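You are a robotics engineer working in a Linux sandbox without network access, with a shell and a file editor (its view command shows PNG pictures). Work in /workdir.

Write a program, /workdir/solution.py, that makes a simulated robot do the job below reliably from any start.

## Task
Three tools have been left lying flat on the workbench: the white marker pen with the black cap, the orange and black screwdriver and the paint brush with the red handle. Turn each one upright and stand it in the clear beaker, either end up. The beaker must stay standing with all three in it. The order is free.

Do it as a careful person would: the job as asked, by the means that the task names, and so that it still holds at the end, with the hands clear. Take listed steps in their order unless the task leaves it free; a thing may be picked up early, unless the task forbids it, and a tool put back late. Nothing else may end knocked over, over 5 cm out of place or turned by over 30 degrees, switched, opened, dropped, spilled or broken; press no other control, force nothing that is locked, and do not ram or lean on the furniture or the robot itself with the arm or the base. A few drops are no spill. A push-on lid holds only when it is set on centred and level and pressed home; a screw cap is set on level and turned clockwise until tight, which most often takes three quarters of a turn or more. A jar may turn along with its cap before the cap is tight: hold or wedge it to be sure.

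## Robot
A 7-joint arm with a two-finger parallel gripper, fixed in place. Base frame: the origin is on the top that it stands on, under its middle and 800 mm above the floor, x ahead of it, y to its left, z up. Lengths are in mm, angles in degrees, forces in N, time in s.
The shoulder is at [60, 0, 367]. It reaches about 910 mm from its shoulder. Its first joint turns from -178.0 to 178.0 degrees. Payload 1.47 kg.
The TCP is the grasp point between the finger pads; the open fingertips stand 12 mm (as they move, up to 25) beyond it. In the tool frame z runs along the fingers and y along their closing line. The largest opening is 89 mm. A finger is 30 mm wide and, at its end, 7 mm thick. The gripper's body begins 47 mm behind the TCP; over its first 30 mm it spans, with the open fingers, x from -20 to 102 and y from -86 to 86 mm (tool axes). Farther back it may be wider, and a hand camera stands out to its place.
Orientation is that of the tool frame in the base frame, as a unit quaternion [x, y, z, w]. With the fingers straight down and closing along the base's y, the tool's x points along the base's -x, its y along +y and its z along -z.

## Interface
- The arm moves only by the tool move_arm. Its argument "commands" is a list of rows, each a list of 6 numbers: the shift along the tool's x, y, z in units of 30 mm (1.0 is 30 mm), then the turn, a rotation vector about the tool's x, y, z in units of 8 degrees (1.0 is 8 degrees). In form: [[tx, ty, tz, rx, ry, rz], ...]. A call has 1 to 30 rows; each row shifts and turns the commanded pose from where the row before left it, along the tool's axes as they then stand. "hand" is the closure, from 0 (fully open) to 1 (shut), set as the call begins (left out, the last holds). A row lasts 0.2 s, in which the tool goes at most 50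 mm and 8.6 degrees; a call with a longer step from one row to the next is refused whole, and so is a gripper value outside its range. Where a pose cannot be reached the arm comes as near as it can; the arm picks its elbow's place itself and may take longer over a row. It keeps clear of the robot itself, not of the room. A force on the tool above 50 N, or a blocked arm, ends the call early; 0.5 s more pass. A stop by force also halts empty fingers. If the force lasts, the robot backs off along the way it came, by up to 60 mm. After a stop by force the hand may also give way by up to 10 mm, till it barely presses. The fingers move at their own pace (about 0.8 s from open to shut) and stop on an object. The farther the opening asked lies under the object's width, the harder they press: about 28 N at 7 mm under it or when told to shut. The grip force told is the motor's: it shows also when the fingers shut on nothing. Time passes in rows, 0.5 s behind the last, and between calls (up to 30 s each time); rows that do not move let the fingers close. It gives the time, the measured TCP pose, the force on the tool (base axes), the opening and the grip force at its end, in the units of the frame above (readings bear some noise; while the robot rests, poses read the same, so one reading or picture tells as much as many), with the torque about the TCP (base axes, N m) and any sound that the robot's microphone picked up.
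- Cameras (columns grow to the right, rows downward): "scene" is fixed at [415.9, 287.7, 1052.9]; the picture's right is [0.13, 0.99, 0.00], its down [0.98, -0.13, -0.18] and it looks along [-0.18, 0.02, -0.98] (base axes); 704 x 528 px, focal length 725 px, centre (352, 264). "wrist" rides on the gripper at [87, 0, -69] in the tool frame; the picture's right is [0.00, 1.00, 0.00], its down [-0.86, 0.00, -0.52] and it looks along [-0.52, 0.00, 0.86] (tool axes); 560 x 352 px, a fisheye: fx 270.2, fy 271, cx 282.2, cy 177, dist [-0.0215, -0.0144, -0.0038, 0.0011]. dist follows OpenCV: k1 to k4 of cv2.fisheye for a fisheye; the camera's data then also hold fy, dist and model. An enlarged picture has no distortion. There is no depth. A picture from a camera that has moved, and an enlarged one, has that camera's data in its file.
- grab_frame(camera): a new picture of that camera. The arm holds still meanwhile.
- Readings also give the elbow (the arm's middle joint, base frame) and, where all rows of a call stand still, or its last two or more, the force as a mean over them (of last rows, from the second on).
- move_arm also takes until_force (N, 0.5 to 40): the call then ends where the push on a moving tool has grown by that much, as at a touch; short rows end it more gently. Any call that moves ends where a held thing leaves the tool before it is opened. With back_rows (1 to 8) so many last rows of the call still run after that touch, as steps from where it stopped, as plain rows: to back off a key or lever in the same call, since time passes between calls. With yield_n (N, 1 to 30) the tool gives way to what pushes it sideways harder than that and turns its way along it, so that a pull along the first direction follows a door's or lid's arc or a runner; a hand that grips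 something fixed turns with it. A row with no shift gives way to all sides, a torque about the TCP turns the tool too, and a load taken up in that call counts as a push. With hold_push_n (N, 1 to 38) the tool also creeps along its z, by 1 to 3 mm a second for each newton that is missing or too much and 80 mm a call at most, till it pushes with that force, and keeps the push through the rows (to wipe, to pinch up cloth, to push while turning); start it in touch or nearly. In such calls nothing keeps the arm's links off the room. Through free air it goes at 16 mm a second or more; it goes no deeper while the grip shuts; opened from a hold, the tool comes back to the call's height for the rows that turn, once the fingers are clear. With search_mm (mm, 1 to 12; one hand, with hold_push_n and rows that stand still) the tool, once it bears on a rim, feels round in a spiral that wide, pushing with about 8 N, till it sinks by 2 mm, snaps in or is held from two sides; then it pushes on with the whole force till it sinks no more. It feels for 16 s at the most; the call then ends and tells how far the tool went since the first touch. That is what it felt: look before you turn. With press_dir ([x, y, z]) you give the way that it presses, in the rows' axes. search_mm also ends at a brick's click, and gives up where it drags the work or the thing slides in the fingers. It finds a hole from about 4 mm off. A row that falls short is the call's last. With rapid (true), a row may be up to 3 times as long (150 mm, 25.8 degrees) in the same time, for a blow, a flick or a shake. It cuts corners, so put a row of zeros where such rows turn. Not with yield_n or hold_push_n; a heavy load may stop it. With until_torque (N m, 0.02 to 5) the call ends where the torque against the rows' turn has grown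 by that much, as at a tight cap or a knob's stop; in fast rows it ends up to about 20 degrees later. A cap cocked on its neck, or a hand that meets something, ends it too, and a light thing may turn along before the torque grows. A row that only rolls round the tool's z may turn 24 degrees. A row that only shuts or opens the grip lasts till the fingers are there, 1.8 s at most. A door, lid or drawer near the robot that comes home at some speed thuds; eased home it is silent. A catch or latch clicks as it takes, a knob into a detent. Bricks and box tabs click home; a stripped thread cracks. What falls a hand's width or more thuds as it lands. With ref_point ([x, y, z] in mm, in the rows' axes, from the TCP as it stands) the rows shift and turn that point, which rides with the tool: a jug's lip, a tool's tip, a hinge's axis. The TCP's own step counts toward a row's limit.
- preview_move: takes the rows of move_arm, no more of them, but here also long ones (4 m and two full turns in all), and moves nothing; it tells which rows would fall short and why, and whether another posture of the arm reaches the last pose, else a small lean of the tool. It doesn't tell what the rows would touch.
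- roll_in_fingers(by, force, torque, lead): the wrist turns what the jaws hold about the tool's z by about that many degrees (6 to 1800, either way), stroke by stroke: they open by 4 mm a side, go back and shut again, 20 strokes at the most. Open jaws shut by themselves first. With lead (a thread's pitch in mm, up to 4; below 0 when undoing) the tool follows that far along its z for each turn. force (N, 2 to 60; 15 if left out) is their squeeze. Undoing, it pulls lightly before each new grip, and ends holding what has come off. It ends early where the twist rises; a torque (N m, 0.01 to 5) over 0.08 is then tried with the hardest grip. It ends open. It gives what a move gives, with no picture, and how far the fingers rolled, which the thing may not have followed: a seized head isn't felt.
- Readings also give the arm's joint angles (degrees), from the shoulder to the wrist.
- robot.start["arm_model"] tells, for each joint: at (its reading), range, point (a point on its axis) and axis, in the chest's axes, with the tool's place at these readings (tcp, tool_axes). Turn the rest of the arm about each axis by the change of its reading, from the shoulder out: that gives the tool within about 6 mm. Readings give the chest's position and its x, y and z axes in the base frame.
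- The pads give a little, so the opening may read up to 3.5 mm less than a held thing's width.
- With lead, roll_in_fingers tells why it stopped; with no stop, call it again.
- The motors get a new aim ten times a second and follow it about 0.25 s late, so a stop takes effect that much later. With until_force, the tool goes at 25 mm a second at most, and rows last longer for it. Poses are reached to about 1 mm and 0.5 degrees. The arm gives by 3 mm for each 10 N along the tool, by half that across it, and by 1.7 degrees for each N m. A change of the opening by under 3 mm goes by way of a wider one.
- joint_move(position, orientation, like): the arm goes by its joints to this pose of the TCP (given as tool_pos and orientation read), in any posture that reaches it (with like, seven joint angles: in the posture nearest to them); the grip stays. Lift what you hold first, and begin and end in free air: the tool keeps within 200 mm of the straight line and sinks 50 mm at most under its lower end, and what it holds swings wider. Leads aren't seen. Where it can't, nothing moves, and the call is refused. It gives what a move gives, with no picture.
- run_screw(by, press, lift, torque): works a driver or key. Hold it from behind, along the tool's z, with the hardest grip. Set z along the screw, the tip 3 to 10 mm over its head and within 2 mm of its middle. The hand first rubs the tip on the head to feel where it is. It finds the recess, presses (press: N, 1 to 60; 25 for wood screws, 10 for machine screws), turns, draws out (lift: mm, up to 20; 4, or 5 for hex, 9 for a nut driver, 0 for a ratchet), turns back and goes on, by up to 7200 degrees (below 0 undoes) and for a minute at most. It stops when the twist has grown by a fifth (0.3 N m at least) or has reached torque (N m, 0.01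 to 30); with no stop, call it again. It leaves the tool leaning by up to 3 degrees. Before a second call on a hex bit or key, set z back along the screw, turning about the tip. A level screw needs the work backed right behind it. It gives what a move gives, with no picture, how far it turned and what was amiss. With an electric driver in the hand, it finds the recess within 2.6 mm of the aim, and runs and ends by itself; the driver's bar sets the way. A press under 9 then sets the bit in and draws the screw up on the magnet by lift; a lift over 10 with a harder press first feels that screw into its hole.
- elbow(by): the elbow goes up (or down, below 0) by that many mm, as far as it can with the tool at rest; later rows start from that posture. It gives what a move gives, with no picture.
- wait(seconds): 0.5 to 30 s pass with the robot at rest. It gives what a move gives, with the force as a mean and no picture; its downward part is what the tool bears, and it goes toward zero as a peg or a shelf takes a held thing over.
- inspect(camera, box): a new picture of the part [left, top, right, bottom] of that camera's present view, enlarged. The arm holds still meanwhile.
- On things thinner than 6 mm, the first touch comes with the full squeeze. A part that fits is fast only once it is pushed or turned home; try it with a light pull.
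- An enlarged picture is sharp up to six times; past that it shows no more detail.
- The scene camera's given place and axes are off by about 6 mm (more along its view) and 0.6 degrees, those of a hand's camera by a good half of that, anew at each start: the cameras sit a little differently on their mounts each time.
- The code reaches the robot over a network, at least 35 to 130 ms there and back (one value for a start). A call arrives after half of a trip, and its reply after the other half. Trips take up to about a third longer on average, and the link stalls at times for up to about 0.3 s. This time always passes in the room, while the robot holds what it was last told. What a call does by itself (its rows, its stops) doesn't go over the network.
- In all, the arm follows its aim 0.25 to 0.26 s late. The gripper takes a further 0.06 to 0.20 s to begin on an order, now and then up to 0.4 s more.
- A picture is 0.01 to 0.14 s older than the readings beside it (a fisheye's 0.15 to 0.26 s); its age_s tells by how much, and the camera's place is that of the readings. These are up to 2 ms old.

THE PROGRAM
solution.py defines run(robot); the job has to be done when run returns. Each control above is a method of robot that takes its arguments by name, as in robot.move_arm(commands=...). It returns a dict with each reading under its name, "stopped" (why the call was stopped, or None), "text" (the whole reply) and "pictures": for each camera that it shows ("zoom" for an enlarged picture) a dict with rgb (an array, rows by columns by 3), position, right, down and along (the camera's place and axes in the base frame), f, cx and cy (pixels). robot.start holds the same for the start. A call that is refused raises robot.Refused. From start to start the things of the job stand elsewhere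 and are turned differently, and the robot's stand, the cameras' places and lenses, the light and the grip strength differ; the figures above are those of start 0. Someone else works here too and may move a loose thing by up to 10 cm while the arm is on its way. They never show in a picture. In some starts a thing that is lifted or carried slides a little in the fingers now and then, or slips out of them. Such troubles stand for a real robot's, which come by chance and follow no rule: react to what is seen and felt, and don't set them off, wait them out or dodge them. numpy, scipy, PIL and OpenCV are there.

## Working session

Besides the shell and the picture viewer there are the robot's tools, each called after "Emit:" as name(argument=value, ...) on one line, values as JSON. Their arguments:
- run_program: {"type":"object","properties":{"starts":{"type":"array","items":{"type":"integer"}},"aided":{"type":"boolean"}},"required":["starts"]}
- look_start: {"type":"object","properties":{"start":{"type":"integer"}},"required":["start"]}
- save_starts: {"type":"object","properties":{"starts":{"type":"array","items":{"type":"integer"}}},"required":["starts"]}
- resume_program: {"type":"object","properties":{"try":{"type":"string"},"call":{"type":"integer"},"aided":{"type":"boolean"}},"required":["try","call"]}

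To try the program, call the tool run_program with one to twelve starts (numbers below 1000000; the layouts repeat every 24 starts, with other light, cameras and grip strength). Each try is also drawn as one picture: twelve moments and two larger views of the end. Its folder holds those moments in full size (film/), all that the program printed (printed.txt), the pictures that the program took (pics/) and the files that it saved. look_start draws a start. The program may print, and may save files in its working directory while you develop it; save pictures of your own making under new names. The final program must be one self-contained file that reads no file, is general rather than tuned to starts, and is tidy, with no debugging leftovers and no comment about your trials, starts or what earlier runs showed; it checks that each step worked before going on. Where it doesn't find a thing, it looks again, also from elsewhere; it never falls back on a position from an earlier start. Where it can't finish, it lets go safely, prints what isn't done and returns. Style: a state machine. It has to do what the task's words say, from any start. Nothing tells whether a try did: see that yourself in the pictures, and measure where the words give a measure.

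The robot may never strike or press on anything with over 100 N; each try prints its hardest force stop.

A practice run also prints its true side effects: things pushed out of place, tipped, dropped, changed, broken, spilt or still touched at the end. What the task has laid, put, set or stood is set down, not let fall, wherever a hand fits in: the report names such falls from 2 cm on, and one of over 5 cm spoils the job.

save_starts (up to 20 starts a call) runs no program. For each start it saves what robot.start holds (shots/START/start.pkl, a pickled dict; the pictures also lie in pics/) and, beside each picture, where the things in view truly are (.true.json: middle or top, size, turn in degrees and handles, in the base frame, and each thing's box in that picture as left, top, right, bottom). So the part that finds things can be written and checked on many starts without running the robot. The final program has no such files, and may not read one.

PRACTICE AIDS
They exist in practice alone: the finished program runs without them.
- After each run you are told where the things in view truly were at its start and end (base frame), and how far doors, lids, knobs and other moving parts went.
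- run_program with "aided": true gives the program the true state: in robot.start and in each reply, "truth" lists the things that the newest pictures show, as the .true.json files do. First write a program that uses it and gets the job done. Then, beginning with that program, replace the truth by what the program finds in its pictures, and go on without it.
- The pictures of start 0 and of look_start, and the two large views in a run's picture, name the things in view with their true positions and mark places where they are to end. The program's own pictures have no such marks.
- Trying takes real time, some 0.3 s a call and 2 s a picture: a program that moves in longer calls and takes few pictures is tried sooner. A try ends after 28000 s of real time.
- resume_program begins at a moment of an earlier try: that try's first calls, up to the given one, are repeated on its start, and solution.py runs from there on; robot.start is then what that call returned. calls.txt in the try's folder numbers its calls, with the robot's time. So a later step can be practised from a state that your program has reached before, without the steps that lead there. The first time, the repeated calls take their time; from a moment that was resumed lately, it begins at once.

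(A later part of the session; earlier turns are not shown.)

```bash
cd /workdir; cat src/00_head.py src/10_vision.py
```

```text
"""Stand the screwdriver, the marker pen and the paint brush in the clear beaker.

Lengths are in mm and angles in degrees. A pose is a position and a 3x3 matrix of axes.
A tool's own frame has its origin at the foot (the end that goes down into the beaker),
x along the tool and y across its width, which is the line the fingers close on.
"""
from collections import Counter, namedtuple
from copy import copy
from itertools import cycle, product

import cv2
import numpy as np
from scipy import ndimage
from scipy.optimize import least_squares
from scipy.spatial.transform import Rotation, Slerp

UP = np.array([0.0, 0.0, 1.0])
RED, ORANGE, DARK, LIGHT, LINE = range(5)    # what marks an edge; LINE is a thin dark line

Pose = namedtuple("Pose", "p R")

# parts: (colour, rings); a ring is (distance from the foot, half width, half thickness).
# rest: heights of the foot and the top when it lies.  grip: where it is held to be stood up.
# balance: where it is held to be laid down elsewhere.  least_room: the gap that it needs all round in the beaker.
Tool = namedtuple("Tool", "name length rest grip balance least_room parts")

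SCREWDRIVER = Tool("screwdriver", 204.0, (18.3, 7.5), 132.0, (57.0, 87.0, 124.0, 32.0), -1.0, (
    (ORANGE, ((0, 7, 7), (1.2, 10.5, 10.3), (3.5, 13.6, 13.2), (8, 15.8, 15), (13, 16.3, 15.5), (18.3, 16.3, 15.5))),
    (DARK, ((18.3, 16.3, 15.5), (54, 16.2, 15.5), (67, 14.8, 14.3), (79, 12.4, 12.4))),
    (ORANGE, ((79, 12.4, 12.4), (87, 12.3, 12.3), (97, 13, 13), (101, 11.3, 11.3), (102.8, 8, 8))),
    (None, ((102.8, 2.9, 2.9), (187.5, 2.9, 2.9))),
    (DARK, ((187.5, 2.9, 2.9), (198, 2.9, 2.9), (204, 1, 1)))))
MARKER = Tool("marker pen", 134.5, (8.3, 8.3), 118.0, (72.0, 95.0, 40.0, 122.0, 12.0), 2.5, (
    (DARK, ((0, 5.5, 5.5), (1, 7.2, 7.2), (3, 8.3, 8.3), (44.6, 8.4, 8.4))),
    (LIGHT, ((44.6, 8, 8), (133, 7.8, 7.8), (134.5, 7, 7)))))
BRUSH = Tool("paint brush", 221.0, (8.5, 8.5), 147.0, (147.0, 79.0, 34.0), 0.5, (
    (RED, ((0, 3, 2), (2, 7, 4.3), (7, 11.8, 6.8), (16, 14.4, 8), (33, 15.5, 8.5), (56, 12.8, 8),
           (73, 10.2, 7), (83, 10, 7), (93, 12.3, 7), (111, 20.3, 7.5), (128.8, 24.5, 8))),
    (None, ((128.8, 25.3, 8.5), (165.5, 25.3, 8.5))),
    (DARK, ((165.5, 25.7, 7.5), (221, 26.7, 7)))))
TOOLS = (SCREWDRIVER, MARKER, BRUSH)    # in the order in which they go in

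RIM_RADIUS = 33.8    # middle of the dark bead round the beaker's mouth
RIM_HEIGHT = 93.5
RING_RADIUS = 24.6   # middle of the dark ring in its floor
RING_HEIGHT = 0.5
BORE_RADIUS = 30.8   # the room inside the beaker
FLOOR_HEIGHT = 3.5

PLATE_MIDDLE = np.array([0, 45, 87.5])    # the plate of the robot's stand, which juts out over the bench
PLATE_HALF = np.array([140, 175, 12.5])


# ---------------------------------------------------------------- geometry

def unit(v):
    v = np.asarray(v, float)
    return v / np.linalg.norm(v, axis=-1, keepdims=True)


def heading(angle):
    """The level unit vector(s) at this angle from the base's x."""
    a = np.radians(angle)
    return np.stack([np.cos(a), np.sin(a), np.zeros_like(a)], -1)


def bearing(v):
    return np.degrees(np.arctan2(v[..., 1], v[..., 0]))


def rotation(vector):
    return Rotation.from_rotvec(vector, degrees=True).as_matrix()


def angle_between(R0, R1):
    return np.degrees(Rotation.from_matrix(R0.T @ R1).magnitude())


def compose(a, b):
    return Pose(a.p + a.R @ b.p, a.R @ b.R)


def inverse(a):
    return Pose(-a.R.T @ a.p, a.R.T)


def stacked(poses):
    return Pose(np.array([pose.p for pose in poses]), np.array([pose.R for pose in poses]))


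def shifted(pose, by):
    return Pose(pose.p + by, pose.R)


def along(pose, distance):
    """The point on a tool's axis at this distance from its foot."""
    return pose.p + np.multiply.outer(distance, pose.R[:, 0])


def turned_about(pose, distance, angle):
    """A lying tool's pose, turned on the bench about the point at this distance from its foot."""
    centre, turn = along(pose, distance), rotation(angle * UP)
    return Pose(centre + turn @ (pose.p - centre), turn @ pose.R)


def displacement(tool, a, b):
    """How far the tool's ends lie apart in two poses."""
    ends = np.array([0, tool.length])
    return np.linalg.norm(along(a, ends) - along(b, ends), axis=1).max()


def lying(tool, middle, angle):
    """A tool's pose on the bench, with its middle over this point and its top toward that angle."""
    x, y = unit(heading(angle) * tool.length + np.diff(tool.rest) * UP), heading(angle + 90)
    foot = np.array([middle[0], middle[1], np.mean(tool.rest)]) - x * tool.length / 2
    return Pose(foot, np.column_stack([x, y, np.cross(x, y)]))


def standing(foot, mouth, side):
    """A tool's pose(s) about the beaker's centre, with its axis through these points (x, y) of the floor
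    and of the mouth, and its z toward the angle `side`, from where the hand holds it."""
    foot, mouth = np.insert(foot, 2, FLOOR_HEIGHT, -1), np.insert(mouth, 2, RIM_HEIGHT, -1)
    x = unit(mouth - foot)
    y = unit(np.cross(heading(side), x))
    return Pose(foot, np.stack([x, y, np.cross(x, y)], -1))


def at_mouth(pose):
    """Where (x, y) a standing tool's axis passes the height of the rim."""
    return along(pose, (RIM_HEIGHT - pose.p[2]) / pose.R[2, 0])[:2]


def from_plate(points, axes=3):
    """How far points are from the stand's plate; with two axes, as seen from above."""
    return np.linalg.norm(np.maximum(np.abs(points - PLATE_MIDDLE) - PLATE_HALF, 0)[..., :axes], axis=-1)


def in_shade(points):
    """Which points are so near the bench under the stand's plate that dark things do not stand out there."""
    return (from_plate(points, 2) < 20) & (points[..., 2] < 40)


def climb(merit, samples, scatter):
    """The best row that a random search finds from these. merit(rows, coarse) is called with coarse from 1 to 0."""
    random = np.random.default_rng(0)
    for coarse in (1, 0.6, 0.3, 0.15, 0):
        best = samples[np.argsort(-merit(samples, coarse))[:40]]
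        samples = np.vstack([best, random.normal(np.repeat(best, 15, 0), scatter * coarse)])
    return best[0]


def half_width(tool, distance, thickness=False):
    rings = np.vstack([rings for _, rings in tool.parts])
    return np.interp(distance, rings[:, 0], rings[:, 2 if thickness else 1])


# ---------------------------------------------------------------- pictures

SURE, LIKELY = 0.62, 0.42    # qualities of a fit: a find anywhere, and a find near where the thing was expected
FAIR, FAINT = 0.3, 0.2       # enough to confirm the beaker's place: in plain view, and past a held tool
PLAIN_LENGTH = 160.0         # of a held or standing tool, only this much from the foot up is looked at


class View:
    """A picture, its camera, and a map of how strongly each colour shows in it."""

    def __init__(self, picture, correction=None):
        self.picture = picture
        axes = np.column_stack([picture["right"], picture["down"], picture["along"]])
        self.nominal = Pose(np.array(picture["position"], float), axes)
        self.camera = self.nominal if correction is None else compose(self.nominal, correction)
        self.blockers = []    # sets of spheres (centres, radii) that hide what is behind them
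        self.rgb = picture["rgb"].astype(np.float32)
        red, green, blue = cv2.GaussianBlur(self.rgb, (0, 0), 0.7).transpose(2, 0, 1)
        grey = (red + green + blue) / 3
        level = grey / max(np.percentile(grey, 85), 60)
        hue = (green - blue) / np.maximum(red - blue, 10)
        warmth = np.clip(((red - np.minimum(green, blue)) / (red + 25) - 0.14) / 0.3, 0, 1)
        orange = np.clip((hue - 0.22) / 0.1, 0, 1)
        self.maps = np.dstack([
            warmth * (1 - orange),
            warmth * orange * np.clip((0.72 - hue) / 0.1, 0, 1),
            np.clip((0.6 - np.maximum(red, green) / np.maximum(grey, 1) * level) / 0.35, 0, 1),
            np.log(level + 0.1)]).astype(np.float32)

    def project(self, points, camera=None):
        camera, lens = camera or self.camera, self.picture
        x, y, z = np.moveaxis((points - camera.p) @ camera.R, -1, 0)
        if lens.get("model") == "fisheye":
            radius = np.hypot(x, y) + 1e-9
            off = np.minimum(np.arctan2(radius, z), 1.4)
            scale = off * (1 + sum(k * off ** (2 * i + 2) for i, k in enumerate(lens["dist"]))) / radius
        else:
            scale = 1 / np.maximum(z, 1e-3)
        return np.stack([lens["cx"] + lens["f"] * scale * x,
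                         lens["cy"] + lens.get("fy", lens["f"]) * scale * y], -1) - 0.5

    def shows(self, pixels):
        height, width = self.rgb.shape[:2]
        return ((pixels >= 0) & (pixels <= [width - 1, height - 1])).all(-1)

    def behind(self, blockers):
        """The same view, with more things in the way."""
        view = copy(self)
        view.blockers = self.blockers + list(blockers)
        return view

    def sees_past_plate(self, points):
        """Which points are in the picture and not hidden by the stand's plate."""
        seen, rays = self.shows(self.project(points)), self.camera.p - points
        for height in PLATE_MIDDLE[2] + PLATE_HALF[2] * np.array([-1, 0, 1]):
            share = np.clip((height - points[..., 2:]) / np.maximum(rays[..., 2:], 1), 0, 1)
            seen &= from_plate(points + share * rays) > 4
        return seen

    def sees(self, points):
        """Which points are in the picture and not hidden."""
        seen = self.sees_past_plate(points)
        distance = np.linalg.norm(points - self.camera.p, axis=1, keepdims=True)
        for centres, radii in self.blockers:
            offsets = centres - self.camera.p
            depth = (points - self.camera.p) @ offsets.T / distance
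            seen &= ~(((offsets ** 2).sum(1) - depth ** 2 < radii ** 2) & (depth > 0) & (depth < distance)).any(1)
        return seen

    def silhouette(self, spheres, margin):
        """A mask of the picture's parts that these sets of spheres cover."""
        mask = np.zeros(self.rgb.shape[:2], np.uint8)
        for centres, radii in spheres:
            depth = np.maximum((centres - self.camera.p) @ self.camera.R[:, 2], radii)
            for pixel, size in zip(self.project(centres), (radii + margin) * self.picture["f"] / depth):
                cv2.circle(mask, tuple(np.rint(pixel).astype(int).tolist()), int(size), 1, -1)
        return mask

    def sample(self, pixels, image=None):
        pixels = np.clip(pixels, -10, 5000).astype(np.float32)
        return cv2.remap(self.maps if image is None else image, pixels[..., 0], pixels[..., 1],
                         cv2.INTER_LINEAR, borderMode=cv2.BORDER_REPLICATE)

    def aim(self):
        """The point of the bench plane in the middle of the picture."""
        lens = self.picture
        height, width = self.rgb.shape[:2]
        ray = self.camera.R @ [width / 2 - lens["cx"], height / 2 - lens["cy"], lens["f"]]
        return self.camera.p - ray * self.camera.p[2] / min(ray[2], -1e-3)


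def level_grid(middle, reach, step, height):
    offsets = np.arange(-reach, reach + step / 2, step)
    x, y = np.meshgrid(middle[0] + offsets, middle[1] + offsets, indexing="ij")
    return np.dstack([x, y, np.full_like(x, height)])


def peaks(score, spacing, count):
    """Indices of the highest local maxima."""
    tops = np.argwhere((score == ndimage.maximum_filter(score, spacing)) & (score > 0.02))
    return [tuple(i) for i in tops[np.argsort(-score[tuple(tops.T)])][:count]]


def outline(tool, pose, eye):
    """Points, outward directions and colours of a tool's visible edges, in its own frame."""
    eye = pose.R.T @ (eye - pose.p)
    side = unit(np.cross([1.0, 0, 0], eye))
    angles = np.radians(np.arange(0, 360, 7.5))
    edges = []
    for colour, rings in tool.parts:
        if colour is None:
            continue
        rings = np.array(rings, float)
        first, last = rings[0, 0], rings[-1, 0]
        s = np.union1d(rings[:, 0], np.linspace(first, last, int((last - first) / 3) + 1))
        a, b = np.interp(s, rings[:, 0], rings[:, 1]), np.interp(s, rings[:, 0], rings[:, 2])
        skin = np.dstack(np.broadcast_arrays(s[:, None], np.outer(a, np.cos(angles)), np.outer(b, np.sin(angles))))
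        rays = unit(skin - eye)
        across, slope = rays @ side, np.gradient(a, s)
        for i in np.flatnonzero((s > first + 2) & (s < last - 2) & (np.abs(slope) < 0.7)):
            for sign in (-1, 1):
                edges.append((skin[i, np.argmax(sign * across[i])], sign * side - [slope[i], 0, 0], colour))
        for ring, sign in ((0, -1), (-1, 1)):
            neighbour = half_width(tool, s[ring] + sign * 0.5)
            covered = 0 < s[ring] < tool.length - 2 and neighbour > 0.7 * a[ring]
            if covered:
                usable = np.zeros(across.shape, bool)
                usable[ring] = skin[ring, :, 1:] @ eye[1:] > 0
            else:
                usable = np.repeat((np.abs(s - s[ring]) < 10)[:, None], len(angles), 1)
            span = np.abs(across[usable]).max()
            for share in np.linspace(-0.6, 0.6, 3 if a[ring] < 3 else 7):
                near = usable & (np.abs(across - share * span) < 0.1 * span)
                if near.any():
                    edges.append((skin[near][np.argmax(sign * rays[near][:, 0])], [sign, 0, 0], colour))
    points, normals, colours = zip(*edges)
    return np.array(points), unit(normals), np.array(colours)


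def contrast(inner, middle, outer, colours):
    """How well samples across an edge fit its kind; 1 is a clear edge."""
    step = np.where(colours == LIGHT, np.abs(inner - outer) / 0.12, (inner - outer) / 0.6)
    return np.where(colours == LINE, (np.minimum(inner, outer) - middle) / 0.25, step)


def search_edges(view, points, normals, colours, reach):
    """Looks along each normal for its edge.

    Gives the pixels found, the normals in the picture (mm per pixel) and each edge's strength (0 to 1).
    """
    pixels = view.project(points)
    per_mm = view.project(points + 0.1 * normals) * 10 - pixels * 10
    size = np.linalg.norm(per_mm, axis=1) + 1e-6
    step = max(0.15, 0.4 / np.median(size))
    span = int(round(max(1.2, 1.5 / np.median(size)) / step))
    count = int(reach / step) + 1
    offsets = np.arange(-count - 3 * span, count + 3 * span + 1) * step
    lines = view.sample(pixels[:, None] + offsets[:, None] * per_mm[:, None])
    profile = lines[np.arange(len(points)), :, np.minimum(colours, LIGHT)]
    profile = ndimage.gaussian_filter1d(profile, span * (0.7 if colours[0] == LINE else 0.5), axis=1)
    at = np.arange(3 * span, len(offsets) - 3 * span)
    apart = int(2.6 * span) if colours[0] == LINE else span
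    response = contrast(profile[:, at - apart], profile[:, at], profile[:, at + apart], colours[:, None])
    best = np.argmax((response * (1 - 0.3 * (offsets[at] / (count * step)) ** 2))[:, 1:-1], 1) + 1
    before, peak, after = (response[np.arange(len(points)), best + by] for by in (-1, 0, 1))
    between = np.clip((after - before) / np.maximum(4 * peak - 2 * before - 2 * after, 1e-6), -1, 1)
    distance = offsets[at][best] + between * step
    return pixels + distance[:, None] * per_mm, per_mm / size[:, None] ** 2, np.clip(peak, 0, 1)


def misfit(view, points, found, camera=None):
    """How far (mm) these points lie from the edges found for them."""
    pixels, normals, _ = found
    return ((view.project(points, camera) - pixels) * normals).sum(1)


def soften(errors, scale):
    """Residuals that make least squares give little weight to outliers."""
    return np.sign(errors) * np.sqrt(np.log1p((errors / scale) ** 2))


def fit_tool(views, tool, pose, spread, pivot=0.0, reaches=(8, 4, 2), upto=np.inf):
    """Moves the tool's model onto its edges in the pictures. Gives the pose and how well it fits (0 to 1).

    spread: the uncertainty of the first pose as shifts along and turns about the tool's axes (0: fixed),
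    turning about the point `pivot` on its axis. Only edges nearer to the foot than `upto` count.
    """
    spread = np.array(spread, float)
    free = spread > 0
    centre = np.array([pivot, 0, 0])

    def moved(change):
        full = np.zeros(6)
        full[free] = change
        R = rotation(full[3:])
        return compose(pose, Pose(full[:3] + centre - R @ centre, R))

    def errors(change):
        now = moved(change)
        return np.concatenate([misfit(view, now.p + points @ now.R.T, found) for view, points, _, found in edges])

    change = np.zeros(free.sum())
    for reach in reaches:
        now, edges = moved(change), []
        for view in views:
            points, normals, colours = outline(tool, now, view.camera.p)
            placed = now.p + points @ now.R.T
            keep = (points[:, 0] < upto) & view.sees(placed) & ~(in_shade(placed) & (colours == DARK))
            if keep.sum() >= 10:
                points, normals, colours = points[keep], normals[keep], colours[keep]
                found = search_edges(view, placed[keep], normals @ now.R.T, colours, reach)
                edges.append((view, points, colours, found))
        if not edges:
            return pose, 0.0
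        strength = np.concatenate([found[2] for *_, found in edges])
        change = least_squares(lambda c: np.r_[strength * soften(errors(c), reach / 3), c / spread[free]],
                               change, max_nfev=12).x
    colours = np.concatenate([colours for _, _, colours, _ in edges])
    good = strength * (np.abs(errors(change)) < 1.8)
    return moved(change), float(np.mean([good[colours == c].mean() ** 0.5 for c in set(colours)]) ** 2)


def fit_lying(view, tool, guess, reaches):
    """As fit_tool, for a tool on the bench, where a light part must also stand out from its own shadow."""
    pose, quality = fit_tool([view], tool, guess, (20, 20, 0, 0, 0, 15), tool.length / 2, reaches)
    for rings in (rings for colour, rings in tool.parts if colour == LIGHT):
        axis = along(pose, np.linspace(rings[0][0] + 5, rings[-1][0] - 5, 20))
        lines = axis + np.outer([-10, 0, 10], pose.R[:, 1])[:, None]
        left, middle, right = view.sample(view.project(lines))[..., LIGHT]
        quality *= min(0.4 + np.mean(middle > np.maximum(left, right) + 0.03), 1)
    return pose, quality


def rough_places(view, tool, parts, middle, reach):
    """Poses within reach of a point in which the colours of these parts of a lying tool show, best first."""
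    step = 2.5
    grid = level_grid(middle, reach + tool.length / 2, step, tool.rest[0])
    maps = view.sample(view.project(grid)) * view.sees_past_plate(grid)[..., None]
    cells = level_grid((0, 0), step * np.ceil(tool.length / 2 / step + 4), step, 0)
    best, turned = np.zeros(grid.shape[:2], np.float32), np.zeros(grid.shape[:2])
    for angle in range(0, 360, 6):
        s, off = cells @ heading(angle) + tool.length / 2, np.abs(cells @ heading(angle + 90))
        body = off < half_width(tool, s)
        scores = []
        for colour in {colour for colour, _ in parts} - {None, LIGHT}:
            inside = body & np.any([(s > r[0][0]) & (s < r[-1][0]) for c, r in parts if c == colour], 0)
            around = ndimage.binary_dilation(inside, iterations=3) & ~inside
            scores.append(cv2.filter2D(maps[..., colour], -1, inside / inside.sum() - around / around.sum()))
        score = np.min(scores, 0)
        turned[score > best], best = angle, np.maximum(best, score)
    return [lying(tool, grid[index], turned[index]) for index in peaks(best, 9, 12) if best[index] > 0.2]


def find_lying(view, tool, middle, reach):
    """Likely poses of a tool lying within reach of a point, best first, each with its quality."""
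    places = rough_places(view, tool, tool.parts, middle, reach)
    if tool is MARKER:    # only its cap stands out, which leaves open which way it points
        guesses = [[turned_about(place, 22.0, by) for by in (-6, 0, 6, 174, 180, 186)] for place in places]
    else:
        guesses = [[place] for place in places[:4]]
    if tool is SCREWDRIVER:    # its collar and tip still show when the handle is under the stand's plate
        guesses += [[place] for place in rough_places(view, tool, tool.parts[2:], middle, reach)[:4]]
    fits = [max((fit_lying(view, tool, guess, (6, 3)) for guess in some), key=lambda fit: fit[1]) for some in guesses]
    return sorted(fits, key=lambda fit: -fit[1])


def beaker_edges(view, centre, reach):
    """The visible points of the beaker's rim and floor ring, about its centre, and the lines found near them."""
    angles = np.r_[np.arange(0, 360, 4.0), np.arange(0, 360, 6.0)]
    on_rim = (np.arange(len(angles)) < 90)[:, None]
    points = np.where(on_rim, RIM_RADIUS * heading(angles) + RIM_HEIGHT * UP,
                      RING_RADIUS * heading(angles) + RING_HEIGHT * UP)
    seen = view.sees(centre + points)
    if seen.sum() < 30:
        return None
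    points = points[seen]
    normals = unit(np.cross(heading(angles[seen] + 90), centre + points - view.camera.p))
    return points, search_edges(view, centre + points, normals, np.full(len(points), LINE), reach)


def fit_beaker(views, centre, reaches=(6, 3, 2), contents=()):
    """Moves the beaker's model onto its dark rings in the pictures. Gives its centre and how well it fits.

    contents: sets of spheres, about the beaker's centre, that hide parts of it.
    """
    def errors(place):
        return np.concatenate([misfit(view, np.r_[place, 0] + points, found) for view, (points, found) in edges])

    views = [view.behind((centre + points, radii) for points, radii in contents) for view in views]
    for reach in reaches:
        edges = [(view, seen) for view in views if (seen := beaker_edges(view, centre, reach))]
        if not edges:
            return centre, 0.0
        strength = np.concatenate([found[2] for _, (_, found) in edges])
        centre = np.r_[least_squares(lambda c: strength * soften(errors(c), reach / 3), centre[:2], max_nfev=12).x, 0]
    return centre, float(strength @ (np.abs(errors(centre[:2])) < 1.5) / max(len(strength), 70))


def find_beaker(view, middle, reach, contents=()):
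    """Likely centres of the beaker within reach of a point, best first, each with its quality."""
    step = 1.25
    light = cv2.GaussianBlur(view.maps[..., LIGHT], (0, 0), 0.6)
    radius = np.linalg.norm(level_grid((0, 0), 45, step, 0), axis=2)
    score = 0
    for ring, height, weight in ((RIM_RADIUS, RIM_HEIGHT, 0.65), (RING_RADIUS, RING_HEIGHT, 0.35)):
        grid = level_grid(middle, reach + 40, step, height)
        pixels = view.project(grid)
        lines = cv2.morphologyEx(view.sample(pixels, light), cv2.MORPH_BLACKHAT,
                                 cv2.getStructuringElement(cv2.MORPH_ELLIPSE, (7, 7)))
        lines = np.clip(lines / 0.3, 0, 1) * view.shows(pixels).astype(np.float32)
        off = np.abs(radius - ring)
        on, beside = off < 1.3, (off > 3) & (off < 7)
        score += weight * cv2.filter2D(lines, -1, on / on.sum() - beside / beside.sum())
    fits = [fit_beaker([view], grid[index] * [1, 1, 0], (3, 2), contents) for index in peaks(score, 15, 5)]
    return sorted(fits, key=lambda fit: -fit[1])


def likeness(views, tool, typical, poses, depth):
    """For many poses near a typical one: how well the tool's outline shows, probing `depth` to each side of it."""
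    scores = []
    for view in views:
        points, normals, colours = outline(tool, typical, view.camera.p)
        keep = (points[:, 0] < PLAIN_LENGTH) & view.sees(typical.p + points @ typical.R.T)
        points, normals, colours = points[keep], normals[keep], colours[keep]
        if not keep.any():
            continue
        inner, outer = (view.sample(view.project(poses.p[:, None] + probes @ poses.R.transpose(0, 2, 1)))
                        [:, np.arange(len(points)), colours]
                        for probes in (points - depth * normals, points + depth * normals))
        score = np.clip(contrast(inner, inner, outer, colours) * np.where(colours == LIGHT, 0.4, 1), -0.3, 1)
        scores.append(score * np.where(np.abs(normals[:, 0]) > 0.9, 1.5, 0.8))
    return np.hstack(scores).mean(1) if scores else np.zeros(len(poses.p))


def find_held(view, tool, gripped, last, pinch):
    """The pose and quality of a tool in the fingers.

    It was `gripped` at the distance `pinch` from its foot and seen `last`; it may have slid and swung since.
    """
    def poses(moves):
        R = rotation(np.insert(moves[:, 1:], 0, 0, 1))
        p = np.outer(pinch + moves[:, 0], [1, 0, 0]) - pinch * R[:, :, 0]
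        return Pose(gripped.p + p @ gripped.R.T, gripped.R @ R)

    def merit(moves, coarse):
        change = np.abs(moves - known) @ [0.004, 0.004, 0.01]
        return likeness([view], tool, last, poses(moves), 1 + 2.5 * coarse) - np.minimum(change, 0.05 + change / 4)

    since = compose(inverse(gripped), last)
    known = np.r_[along(since, pinch)[0] - pinch, Rotation.from_matrix(since.R).as_rotvec(degrees=True)[1:]]
    random = np.random.default_rng(0)
    moves = np.vstack([random.normal(known, 1, (200, 3)), random.uniform((-25, -45, -3), (25, 15, 3), (3000, 3))])
    guess = poses(climb(merit, moves, np.array([1.5, 1.2, 0.5]))[None])
    return fit_tool([view], tool, Pose(guess.p[0], guess.R[0]), (3, 0.7, 0, 0, 2, 1), pinch, (3, 2), PLAIN_LENGTH)


def find_standing(views, tool, beaker, expected):
    """A tool's pose about the centre of the beaker that it stands in, and its quality."""
    def poses(lines):
        return shifted(standing(lines[..., :2], lines[..., 2:], bearing(expected.R[:, 2])), beaker)

    def merit(lines, coarse):
        inside = (np.linalg.norm(lines.reshape(-1, 2, 2), axis=2) < wall).all(1)
        score = likeness(views, tool, poses(np.zeros(4)), poses(lines), 1.5 + 2 * coarse)
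        return score + inside - np.linalg.norm(lines - known, axis=1) / 400

    wall = BORE_RADIUS + 2 - half_width(tool, np.array([8.0, RIM_HEIGHT - 10]), thickness=True)
    known = np.r_[expected.p[:2], at_mouth(expected)]
    random = np.random.default_rng(0)
    lines = np.vstack([random.normal(known, 3, (300, 4)), random.uniform(-1, 1, (3000, 4)) * np.repeat(wall, 2)])
    pose, quality = fit_tool(views, tool, poses(climb(merit, lines, 2.5)), (1.5, 2, 2, 25 * (tool is BRUSH), 2, 2),
                             50.0, (3, 2), PLAIN_LENGTH)
    return shifted(pose, -beaker), quality
```

```bash
cd /workdir; cat src/15_eyes.py src/20_bench.py src/30_arm.py
```

```text
class Eyes:
    """The two cameras, each with the correction that has been found for its mounting."""

    def __init__(self, robot):
        self.robot = robot
        self.scene_shift = np.zeros(3)
        self.wrist_correction = None

    def scene(self):
        view = View(self.robot.grab_frame(camera="scene")["pictures"]["scene"])
        view.camera = shifted(view.camera, self.scene_shift)
        return view

    def wrist(self, size):
        """The middle of the wrist camera's view, `size` pixels square, enlarged."""
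        box = [280 - size // 2, 175 - size // 2, 280 + size // 2, 175 + size // 2]
        return View(self.robot.inspect(camera="wrist", box=box)["pictures"]["zoom"], self.wrist_correction)

    def calibrate(self, views, centres):
        """Finds the wrist camera's mounting from views of the beaker. Gives the beaker's centre, or None."""
        def mounting(x):
            return Pose(x[2:5], rotation(x[5:]))

        def errors(x):
            return np.concatenate([misfit(view, np.r_[x[:2], 0] + points, found, compose(view.nominal, mounting(x)))
                                   for view, (points, found) in zip(views, edges)])

        x, spread = np.r_[np.mean(centres, 0)[:2], np.zeros(6)], np.array([3, 3, 5, 0.25, 0.25, 0.25])
        for reach, scale in ((3, 4), (3, 1), (2, 0.6)):
            edges = [beaker_edges(view, centre, reach) for view, centre in zip(views, centres)]
            if None in edges:
                return None
            weight = np.concatenate([found[2] for _, found in edges]) ** 2
            x = least_squares(lambda x: np.r_[weight * soften(errors(x), scale), x[2:] / spread], x).x
            centres = [np.r_[x[:2], 0]] * len(views)
            for view in views:
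                view.camera = compose(view.nominal, mounting(x))
        if np.abs(x[2:] / spread).max() > 4.5 or np.average(np.abs(errors(x)) < 1, weights=weight) < 0.7:
            return None
        self.wrist_correction = mounting(x)
        return centres[0]


class BenchMap:
    """Where the bench is bare and where other things stand on it, as seen in a picture.

    `known` are sets of spheres that cover the job's own things; these count as bare bench.
    What the picture does not show is taken over from an `earlier` map.
    """
    STEP = 3.0
    CLUTTER_HEIGHT = 62.0

    def __init__(self, view, known, earlier=None):
        self.view, self.grid = view, level_grid((100, 0), 900, self.STEP, 0.0)
        self.origin = self.grid[0, 0, :2]
        pixels = view.project(self.grid)
        seen = view.sees_past_plate(self.grid) & (view.sample(pixels, view.silhouette(view.blockers, 0)) == 0)
        colour = np.log(view.sample(pixels, cv2.GaussianBlur(view.rgb, (0, 0), 1.0)) + 15)
        slope = np.hypot(ndimage.sobel(colour, 0), ndimage.sobel(colour, 1)).max(2) / 32
        smooth = ndimage.binary_opening((slope < 0.025) & seen)

        own = view.sample(pixels, view.silhouette(known, 12)) > 0
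        covered = own & seen
        border = ndimage.binary_dilation(covered, iterations=4) & smooth & ~covered

        regions, count = ndimage.label(smooth & ~covered)
        labels = np.arange(count + 1)
        light = colour.mean(2)
        level = np.percentile(light[border], 60) if border.any() else np.inf
        beside = np.bincount(regions[border & (light > level - 0.3)], minlength=count + 1)
        bright = ndimage.mean(light, regions, labels) > level - 0.35
        bench = ((beside > 15) & bright & (labels > 0))[regions]
        floor = ((np.bincount(regions.ravel()) * self.STEP ** 2 > 60000) & ~bright & (labels > 0))[regions]
        floor = ndimage.binary_closing(floor, iterations=8) & ~bench
        nearest = ndimage.distance_transform_edt(~(bench | floor), return_distances=False, return_indices=True)
        bare = bench | covered & bench[tuple(nearest)]
        self.bare = bare | ndimage.binary_fill_holes(bare) & (light > level - 0.35) & ~ndimage.binary_opening(
            ~bare, iterations=4)
        strange = (colour.min(2) < level - 0.7) & seen & ~(self.bare | floor | covered)
        self.clutter = ndimage.binary_opening(strange, iterations=2)
        if earlier is not None and np.allclose(earlier.view.camera.p, view.camera.p):
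            self.bare |= earlier.bare & (smooth & (light > level - 0.35) | ~seen)
            self.clutter |= earlier.clutter & ~seen & ~own

        self.room = ndimage.distance_transform_edt(self.bare) * self.STEP
        top = np.zeros(seen.shape, np.uint8)
        solid = cv2.findNonZero(np.uint8(ndimage.binary_opening(self.bare, iterations=5)))
        if solid is not None:
            cv2.fillConvexPoly(top, cv2.convexHull(solid), 1)
        self.inland = (ndimage.distance_transform_edt(top) - ndimage.distance_transform_edt(top == 0)) * self.STEP
        self.to_clutter = ndimage.distance_transform_edt(~self.clutter) * self.STEP

    def look_up(self, field, points):
        cells = np.clip(np.rint((points[..., :2] - self.origin) / self.STEP).astype(int), 0, len(field) - 1)
        return field[cells[..., 0], cells[..., 1]]


def tool_balls(tool, pose):
    """A row of spheres that covers a tool: centres and radii."""
    s = np.linspace(8, tool.length - 6, int(tool.length / 16))
    return along(pose, s), half_width(tool, s) + 1


def beaker_balls(centre):
    heights = np.linspace(0, RIM_HEIGHT, 6)
    return centre + np.outer(heights, UP), np.full(len(heights), RIM_RADIUS + 4)


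# ---------------------------------------------------------------- the arm

CAMERA = np.array([87.0, 0.0, -69.0])    # the wrist camera's place in the hand's frame
CAMERA_LEAN = 31.0                       # the hand's lean at which that camera looks straight down
FULL_OPENING = 89.0


def finger_reach(opening):
    """How far the fingertips stand beyond the TCP."""
    return float(np.interp(opening, (0, 22, 44, 67, 89), (25.4, 25.3, 23.7, 19.5, 12.0)))


def hand_axes(direction, lean):
    """Fingers down, closing across `direction`, the wrist leaning that way and the camera on the other side."""
    sin, cos = np.sin(np.radians(lean)), np.cos(np.radians(lean))
    x, z = sin * UP - cos * direction, -cos * UP - sin * direction
    return np.column_stack([x, np.cross(z, x), z])


def hand_balls(opening):
    """Spheres (x, y, z, radius) that cover the hand, its camera and the last link."""
    half = opening / 2
    middle = [(*CAMERA, 24), (70, 0, -95, 12), (50, 0, -120, 12), (0, 0, -65, 24), (0, 0, -125, 42),
              (0, 0, -165, 45), (0, 0, -205, 48), (0, 0, -247, 52), (0, 0, -275, 48)]
    side = np.array([(0, 35, -65, 24), (0, 25, -95, 32), (0, half / 2 + 42, -45, 20), (0, half + 14, -25, 17),
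                     (0, half + 5, -3, 12), (8, half + 3, 16, 6), (-8, half + 3, 16, 6)])
    return np.vstack([middle, side, side * [1, -1, 1, 1]])


def hand_in_view(hand, opening):
    """The spheres (centres, radii) of the gripper that the wrist camera has before it."""
    balls = hand_balls(opening)
    balls = balls[(balls[:, 2] > -70) & (balls[:, 0] < 20)]
    return hand.p + balls[:, :3] @ hand.R.T, balls[:, 3]


class Kinematics:
    """Forward and inverse kinematics for many postures at once, with the elbow kept up."""
    LOW = np.array([-165, -90, -175, 10, -130, 10, -170])
    HIGH = np.array([165, 100, 175, 175, 130, 165, 170])

    def __init__(self, start):
        model, chest = start["arm_model"], np.array(start["chest position"], float)
        self.at = np.array(model["at"], float)
        self.axes = unit(model["axis"])
        self.points = np.array(model["point"], float) + chest
        self.tcp = Pose(np.array(model["tcp"], float) + chest, np.array(model["tool_axes"], float).T)
        self.shoulder = self.points[0] * [1, 1, 0]

    def forward(self, q):
        """The hand's poses, and a point on each joint's axis and that axis."""
        R, shift = np.tile(np.eye(3), (len(q), 1, 1)), np.zeros((len(q), 3))
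        points, axes = [], []
        for point, axis, change in zip(self.points, self.axes, (q - self.at).T):
            points.append(R @ point + shift)
            axes.append(R @ axis)
            R = R @ rotation(np.outer(change, axis))
            shift = points[-1] - R @ point
        return Pose(R @ self.tcp.p + shift, R @ self.tcp.R), np.stack(points, 1), np.stack(axes, 1)

    def solve(self, poses, near=None):
        """Postures for these poses, and how many degrees each stays inside the easy range (below 0: not)."""
        p, R = poses
        if near is None:
            q = np.tile([0.0, 10, 0, 100, 0, 80, 0], (len(p), 1))
            q[:, 0] = bearing(p - 250 * R[:, :, 2] - self.shoulder)
            twist = self.forward(q)[0].R.transpose(0, 2, 1) @ R
            q[:, 6] = np.degrees(np.arctan2(twist[:, 1, 0] - twist[:, 0, 1], twist[:, 0, 0] + twist[:, 1, 1]))
        else:
            q = near.copy()
        free = [0, 1, 3, 4, 5, 6]
        for _ in range(22 if near is None else 7):
            hand, points, axes = self.forward(q)
            error = np.hstack([(p - hand.p) / 300, Rotation.from_matrix(R @ hand.R.transpose(0, 2, 1)).as_rotvec()])
            J = np.concatenate([np.cross(axes, hand.p[:, None] - points) / 300, axes], 2)[:, free]
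            step = np.linalg.solve(J @ J.transpose(0, 2, 1) + 1e-3 * np.eye(6), J @ error[..., None])[..., 0]
            q[:, free] += np.degrees(step / np.maximum(1, np.abs(step).max(1, keepdims=True) / 0.4))
        q = (q + 180) % 360 - 180 if near is None else q
        margin = np.minimum(q - self.LOW, self.HIGH - q).min(1)
        return q, np.where(np.linalg.norm(error, axis=1) < 0.002, margin, -180)

    def posture(self, pose):
        """As solve, for a single pose."""
        (q,), (margin,) = self.solve(stacked([pose]))
        return q, margin

    def body(self, q):
        """Spheres (centres, radii) that cover the whole arm in one posture."""
        hand, (points,), (axes,) = self.forward(q[None])
        shoulder, elbow, wrist, flange = points[[1, 3, 4, 6]]
        aside = -70 * axes[5]    # the forearm bends that way
        links = ((self.shoulder, shoulder, 65), (shoulder, elbow, 95), (elbow, wrist, 60),
                 (elbow + aside, wrist + aside, 50), (wrist - aside / 2, flange, 70), (flange, hand.p[0], 65))
        return (np.vstack([np.linspace(start, end, 7) for start, end, _ in links]),
                np.repeat([radius for *_, radius in links], 7))


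class Surroundings:
    """What the arm must keep clear of: its own stand, the bench, the clutter on it and the job's things."""
    POSTS = ((60, 0, 72, 430), (-95, 175, 35, 1500))    # x, y, radius, top: the arm's foot and the camera's pole

    def __init__(self, kinematics, bench=None, beaker=None, things=()):
        self.kinematics, self.bench, self.things = kinematics, bench, list(things)
        self.posts = self.POSTS + (() if beaker is None else ((*beaker[:2], RIM_RADIUS + 4, RIM_HEIGHT + 2),))

    def balls(self, q, opening, load=None):
        """Centres and radii of spheres that cover the hand, the forearm and the load, for each posture."""
        hand, points, axes = self.kinematics.forward(q)
        riding = hand_balls(opening) if load is None else np.vstack([hand_balls(opening), np.column_stack(load)])
        wrist, forearm, pin = points[:, 5], axes[:, 4], axes[:, 5]
        arm = np.stack([wrist, wrist + 65 * pin, wrist - 65 * pin, wrist - 100 * forearm, wrist - 200 * forearm], 1)
        centres = hand.p[:, None] + riding[:, :3] @ hand.R.transpose(0, 2, 1)
        return np.concatenate([centres, arm], 1), np.r_[riding[:, 3], 55, 50, 50, 60, 60]

    def gaps(self, centres, radii):
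        """Each sphere's gap to the nearest thing, the bench apart."""
        x, y, z = np.moveaxis(centres, -1, 0)
        gaps = [from_plate(centres)]
        gaps += [np.hypot(np.maximum(np.hypot(x - px, y - py) - radius, 0), np.maximum(z - top, 0))
                 for px, py, radius, top in self.posts]
        gaps += [(np.linalg.norm(centres[..., None, :] - points, axis=-1) - sizes).min(-1)
                 for points, sizes in self.things]
        if self.bench is not None:
            gaps.append(np.hypot(self.bench.look_up(self.bench.to_clutter, centres),
                                 np.maximum(z - self.bench.CLUTTER_HEIGHT, 0)))
        return np.min(gaps, 0) - radii

    def clearance(self, q, opening, load=None, on_bench=False):
        """The least gap for each posture. With on_bench, the fingers and the load may touch the bench."""
        centres, radii = self.balls(q, opening, load)
        gaps = self.gaps(centres, radii)
        return (gaps if on_bench else np.minimum(gaps, centres[..., 2] - radii)).min(1)

    def has_room(self, tool, pose):
        """Whether a tool could lie there, clear of everything and well on the bench."""
        inland = self.bench.look_up(self.bench.inland, along(pose, tool.length / 2))
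        return inland > 20 and self.gaps(*tool_balls(tool, pose)).min() > 5

    def rate(self, plans, opening, load=None, on_bench=False):
        """For lists of poses that are run through in turn: the least joint margin and the least gap of each."""
        q, margin = self.kinematics.solve(stacked([pose for plan in plans for pose in plan]))
        gap = self.clearance(q, opening, load, on_bench)
        jump = np.abs(np.diff(q.reshape(len(plans), -1, 7), axis=1)).max((1, 2), initial=0)
        return np.where(jump < 90, margin.reshape(len(plans), -1).min(1), -180), gap.reshape(len(plans), -1).min(1)

    def allows(self, pose):
        """Whether the empty hand can easily be there."""
        (margin,), (gap,) = self.rate([[pose]], FULL_OPENING)
        return margin > 0 and gap > 10

    def route(self, start, goal, opening, load=None):
        """The hand's poses on a clear way between two postures, or None. A load is kept low and over the bench.

        The hand turns as it does when the joints move evenly. It rises at either end and on the way as needed.
        """
        count = int(np.abs(goal - start).max() / 3) + 3
        share = np.pad(np.linspace(0, 1, count), 4, "edge")
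        rise = np.pad(np.ones(count), 4, "linear_ramp")
        even = start + np.outer(share, goal - start)
        p, R = self.kinematics.forward(even)[0]
        straight = p[0] + np.outer(share, p[-1] - p[0])
        lifts = np.array([rise * (first + (last - first) * share) + middle * np.sin(np.pi * share)
                          for first, last, middle in product((0, 40, 90, 170), (0, 40, 120), (0, 50, 130))])
        ways = np.vstack([base + lifts[..., None] * UP for base in (p, straight)])
        q, margin = self.kinematics.solve(Pose(ways.reshape(-1, 3), np.tile(R, (len(ways), 1, 1))),
                                          np.tile(even, (len(ways), 1)))
        gap = self.clearance(q, opening, load).reshape(len(ways), -1)
        q, margin = q.reshape(len(ways), -1, 7), margin.reshape(len(ways), -1).min(1)

        def needed(most, slope):
            """So much room is asked for, but less near an end that is itself close to something."""
            return np.minimum(most, np.minimum(*(gap[0, end] - 4 + slope * np.abs(q - even[end]).max(2)
                                                 for end in (0, -1))))

        cost = 10 * np.maximum(needed(28, 0.7) - gap, 0).max(1) + np.tile(lifts.mean(1), 2) + 4 * np.maximum(-margin, 0)
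        if load is None:
            cost[len(lifts):] += 20
        else:
            inland = self.bench.look_up(self.bench.inland, ways + R @ load[0].mean(0))
            cost += ways[..., 2].mean(1) / 2 + 2 * np.maximum(70 - inland, 0).mean(1)
        usable = ((gap > needed(4, 0.2)).all(1) & (margin > min(margin[0], 0) - 4)
                  & (np.abs(np.diff(q, axis=1)).max((1, 2)) < 20))
        if not usable.any():
            return None
        return [Pose(*pose) for pose in zip(ways[np.argmin(np.where(usable, cost, np.inf))], R)]


class Blocked(Exception):
    """The arm did not get where it was sent."""


class Dropped(Exception):
    """The tool has left the fingers."""


class Arm:
    """The robot's calls, in terms of poses in the base frame."""

    def __init__(self, robot):
        self.robot, self.reading = robot, robot.start
        self.kinematics = Kinematics(robot.start)
        self.least_width = None    # while a tool is held: the opening under which it is gone

    @property
    def pose(self):
        return Pose(np.array(self.reading["tool_pos"], float),
                    Rotation.from_quat(self.reading["orientation"]).as_matrix())

    @property
    def posture(self):
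        return np.array(self.reading["joint angles"], float)

    @property
    def opening(self):
        return self.reading["gripper_width"]

    def _take(self, reading):
        self.reading = reading
        stopped = reading.get("stopped")
        if self.least_width is not None and (self.opening < self.least_width or "left the tool" in (stopped or "")):
            self.least_width = None
            raise Dropped
        return stopped

    def _rows(self, poses, step, turn):
        """Rows through these poses, in steps of about equal size."""
        p, R = stacked([self.pose, *poses])
        R = Rotation.from_matrix(R)
        effort = np.maximum(np.linalg.norm(np.diff(p, axis=0), axis=1) / step,
                            np.degrees((R[:-1].inv() * R[1:]).magnitude()) / turn)
        clock = np.r_[0, np.cumsum(effort + 1e-6)]
        ticks = np.linspace(0, clock[-1], int(clock[-1]) + 2)
        p, R = np.column_stack([np.interp(ticks, clock, c) for c in p.T]), Slerp(clock, R)(ticks)
        return np.hstack([R[:-1].inv().apply(np.diff(p, axis=0)) / 30,
                          (R[:-1].inv() * R[1:]).as_rotvec(degrees=True) / 8]).tolist()

    def follow(self, poses, step=35.0, turn=7.0, opening=None, touch=None):
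        """Runs through the poses. With `touch` (N) it may end early at a touch, and tells whether it did."""
        options = {} if opening is None else {"hand": float(np.clip(1 - opening / FULL_OPENING, 0, 1))}
        if touch is not None:
            options["until_force"] = touch
        rows = self._rows(poses, step, turn)
        for first in range(0, len(rows), 30):
            stopped = self._take(self.robot.move_arm(commands=rows[first:first + 30], **options))
            if stopped and touch is not None:
                return True
            if stopped:
                raise Blocked(stopped)
        if np.linalg.norm(self.pose.p - poses[-1].p) > 12 or angle_between(self.pose.R, poses[-1].R) > 4:
            raise Blocked("the arm fell short")
        return False

    def settle(self, pose):
        """Takes out what error a move has left."""
        for _ in range(3):
            if np.linalg.norm(self.pose.p - pose.p) < 0.6 and angle_between(self.pose.R, pose.R) < 0.3:
                return
            self.follow([pose], 10, 3)

    def travel(self, goal, surroundings, opening=None, load=None, step=45.0, turn=8.0):
        """Goes to a pose in free air by a clear way."""
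        there, margin = self.kinematics.posture(goal)
        if margin < -4:
            raise Blocked("out of reach")
        here = self.kinematics.solve(stacked([self.pose]), self.posture[None])[0][0]
        way = surroundings.route(here, there, max(self.opening, opening or 0), load)
        if way is None:
            raise Blocked("no clear way")
        self.follow(way + [goal], step, turn, opening)
        if np.abs(self.posture - there).max() > 25 and load is None:
            self.swing(goal, there)

    def swing(self, goal, posture):
        """Goes by the joints, which also puts the elbow where it is wanted."""
        stopped = self._take(self.robot.joint_move(
            position=goal.p.tolist(), orientation=Rotation.from_matrix(goal.R).as_quat().tolist(),
            like=posture.tolist()))
        if stopped:
            raise Blocked(stopped)

    def rest(self):
        self._take(self.robot.wait(seconds=0.5))

    def set_fingers(self, opening):
        self.least_width = None
        self.follow([self.pose], opening=opening)
```

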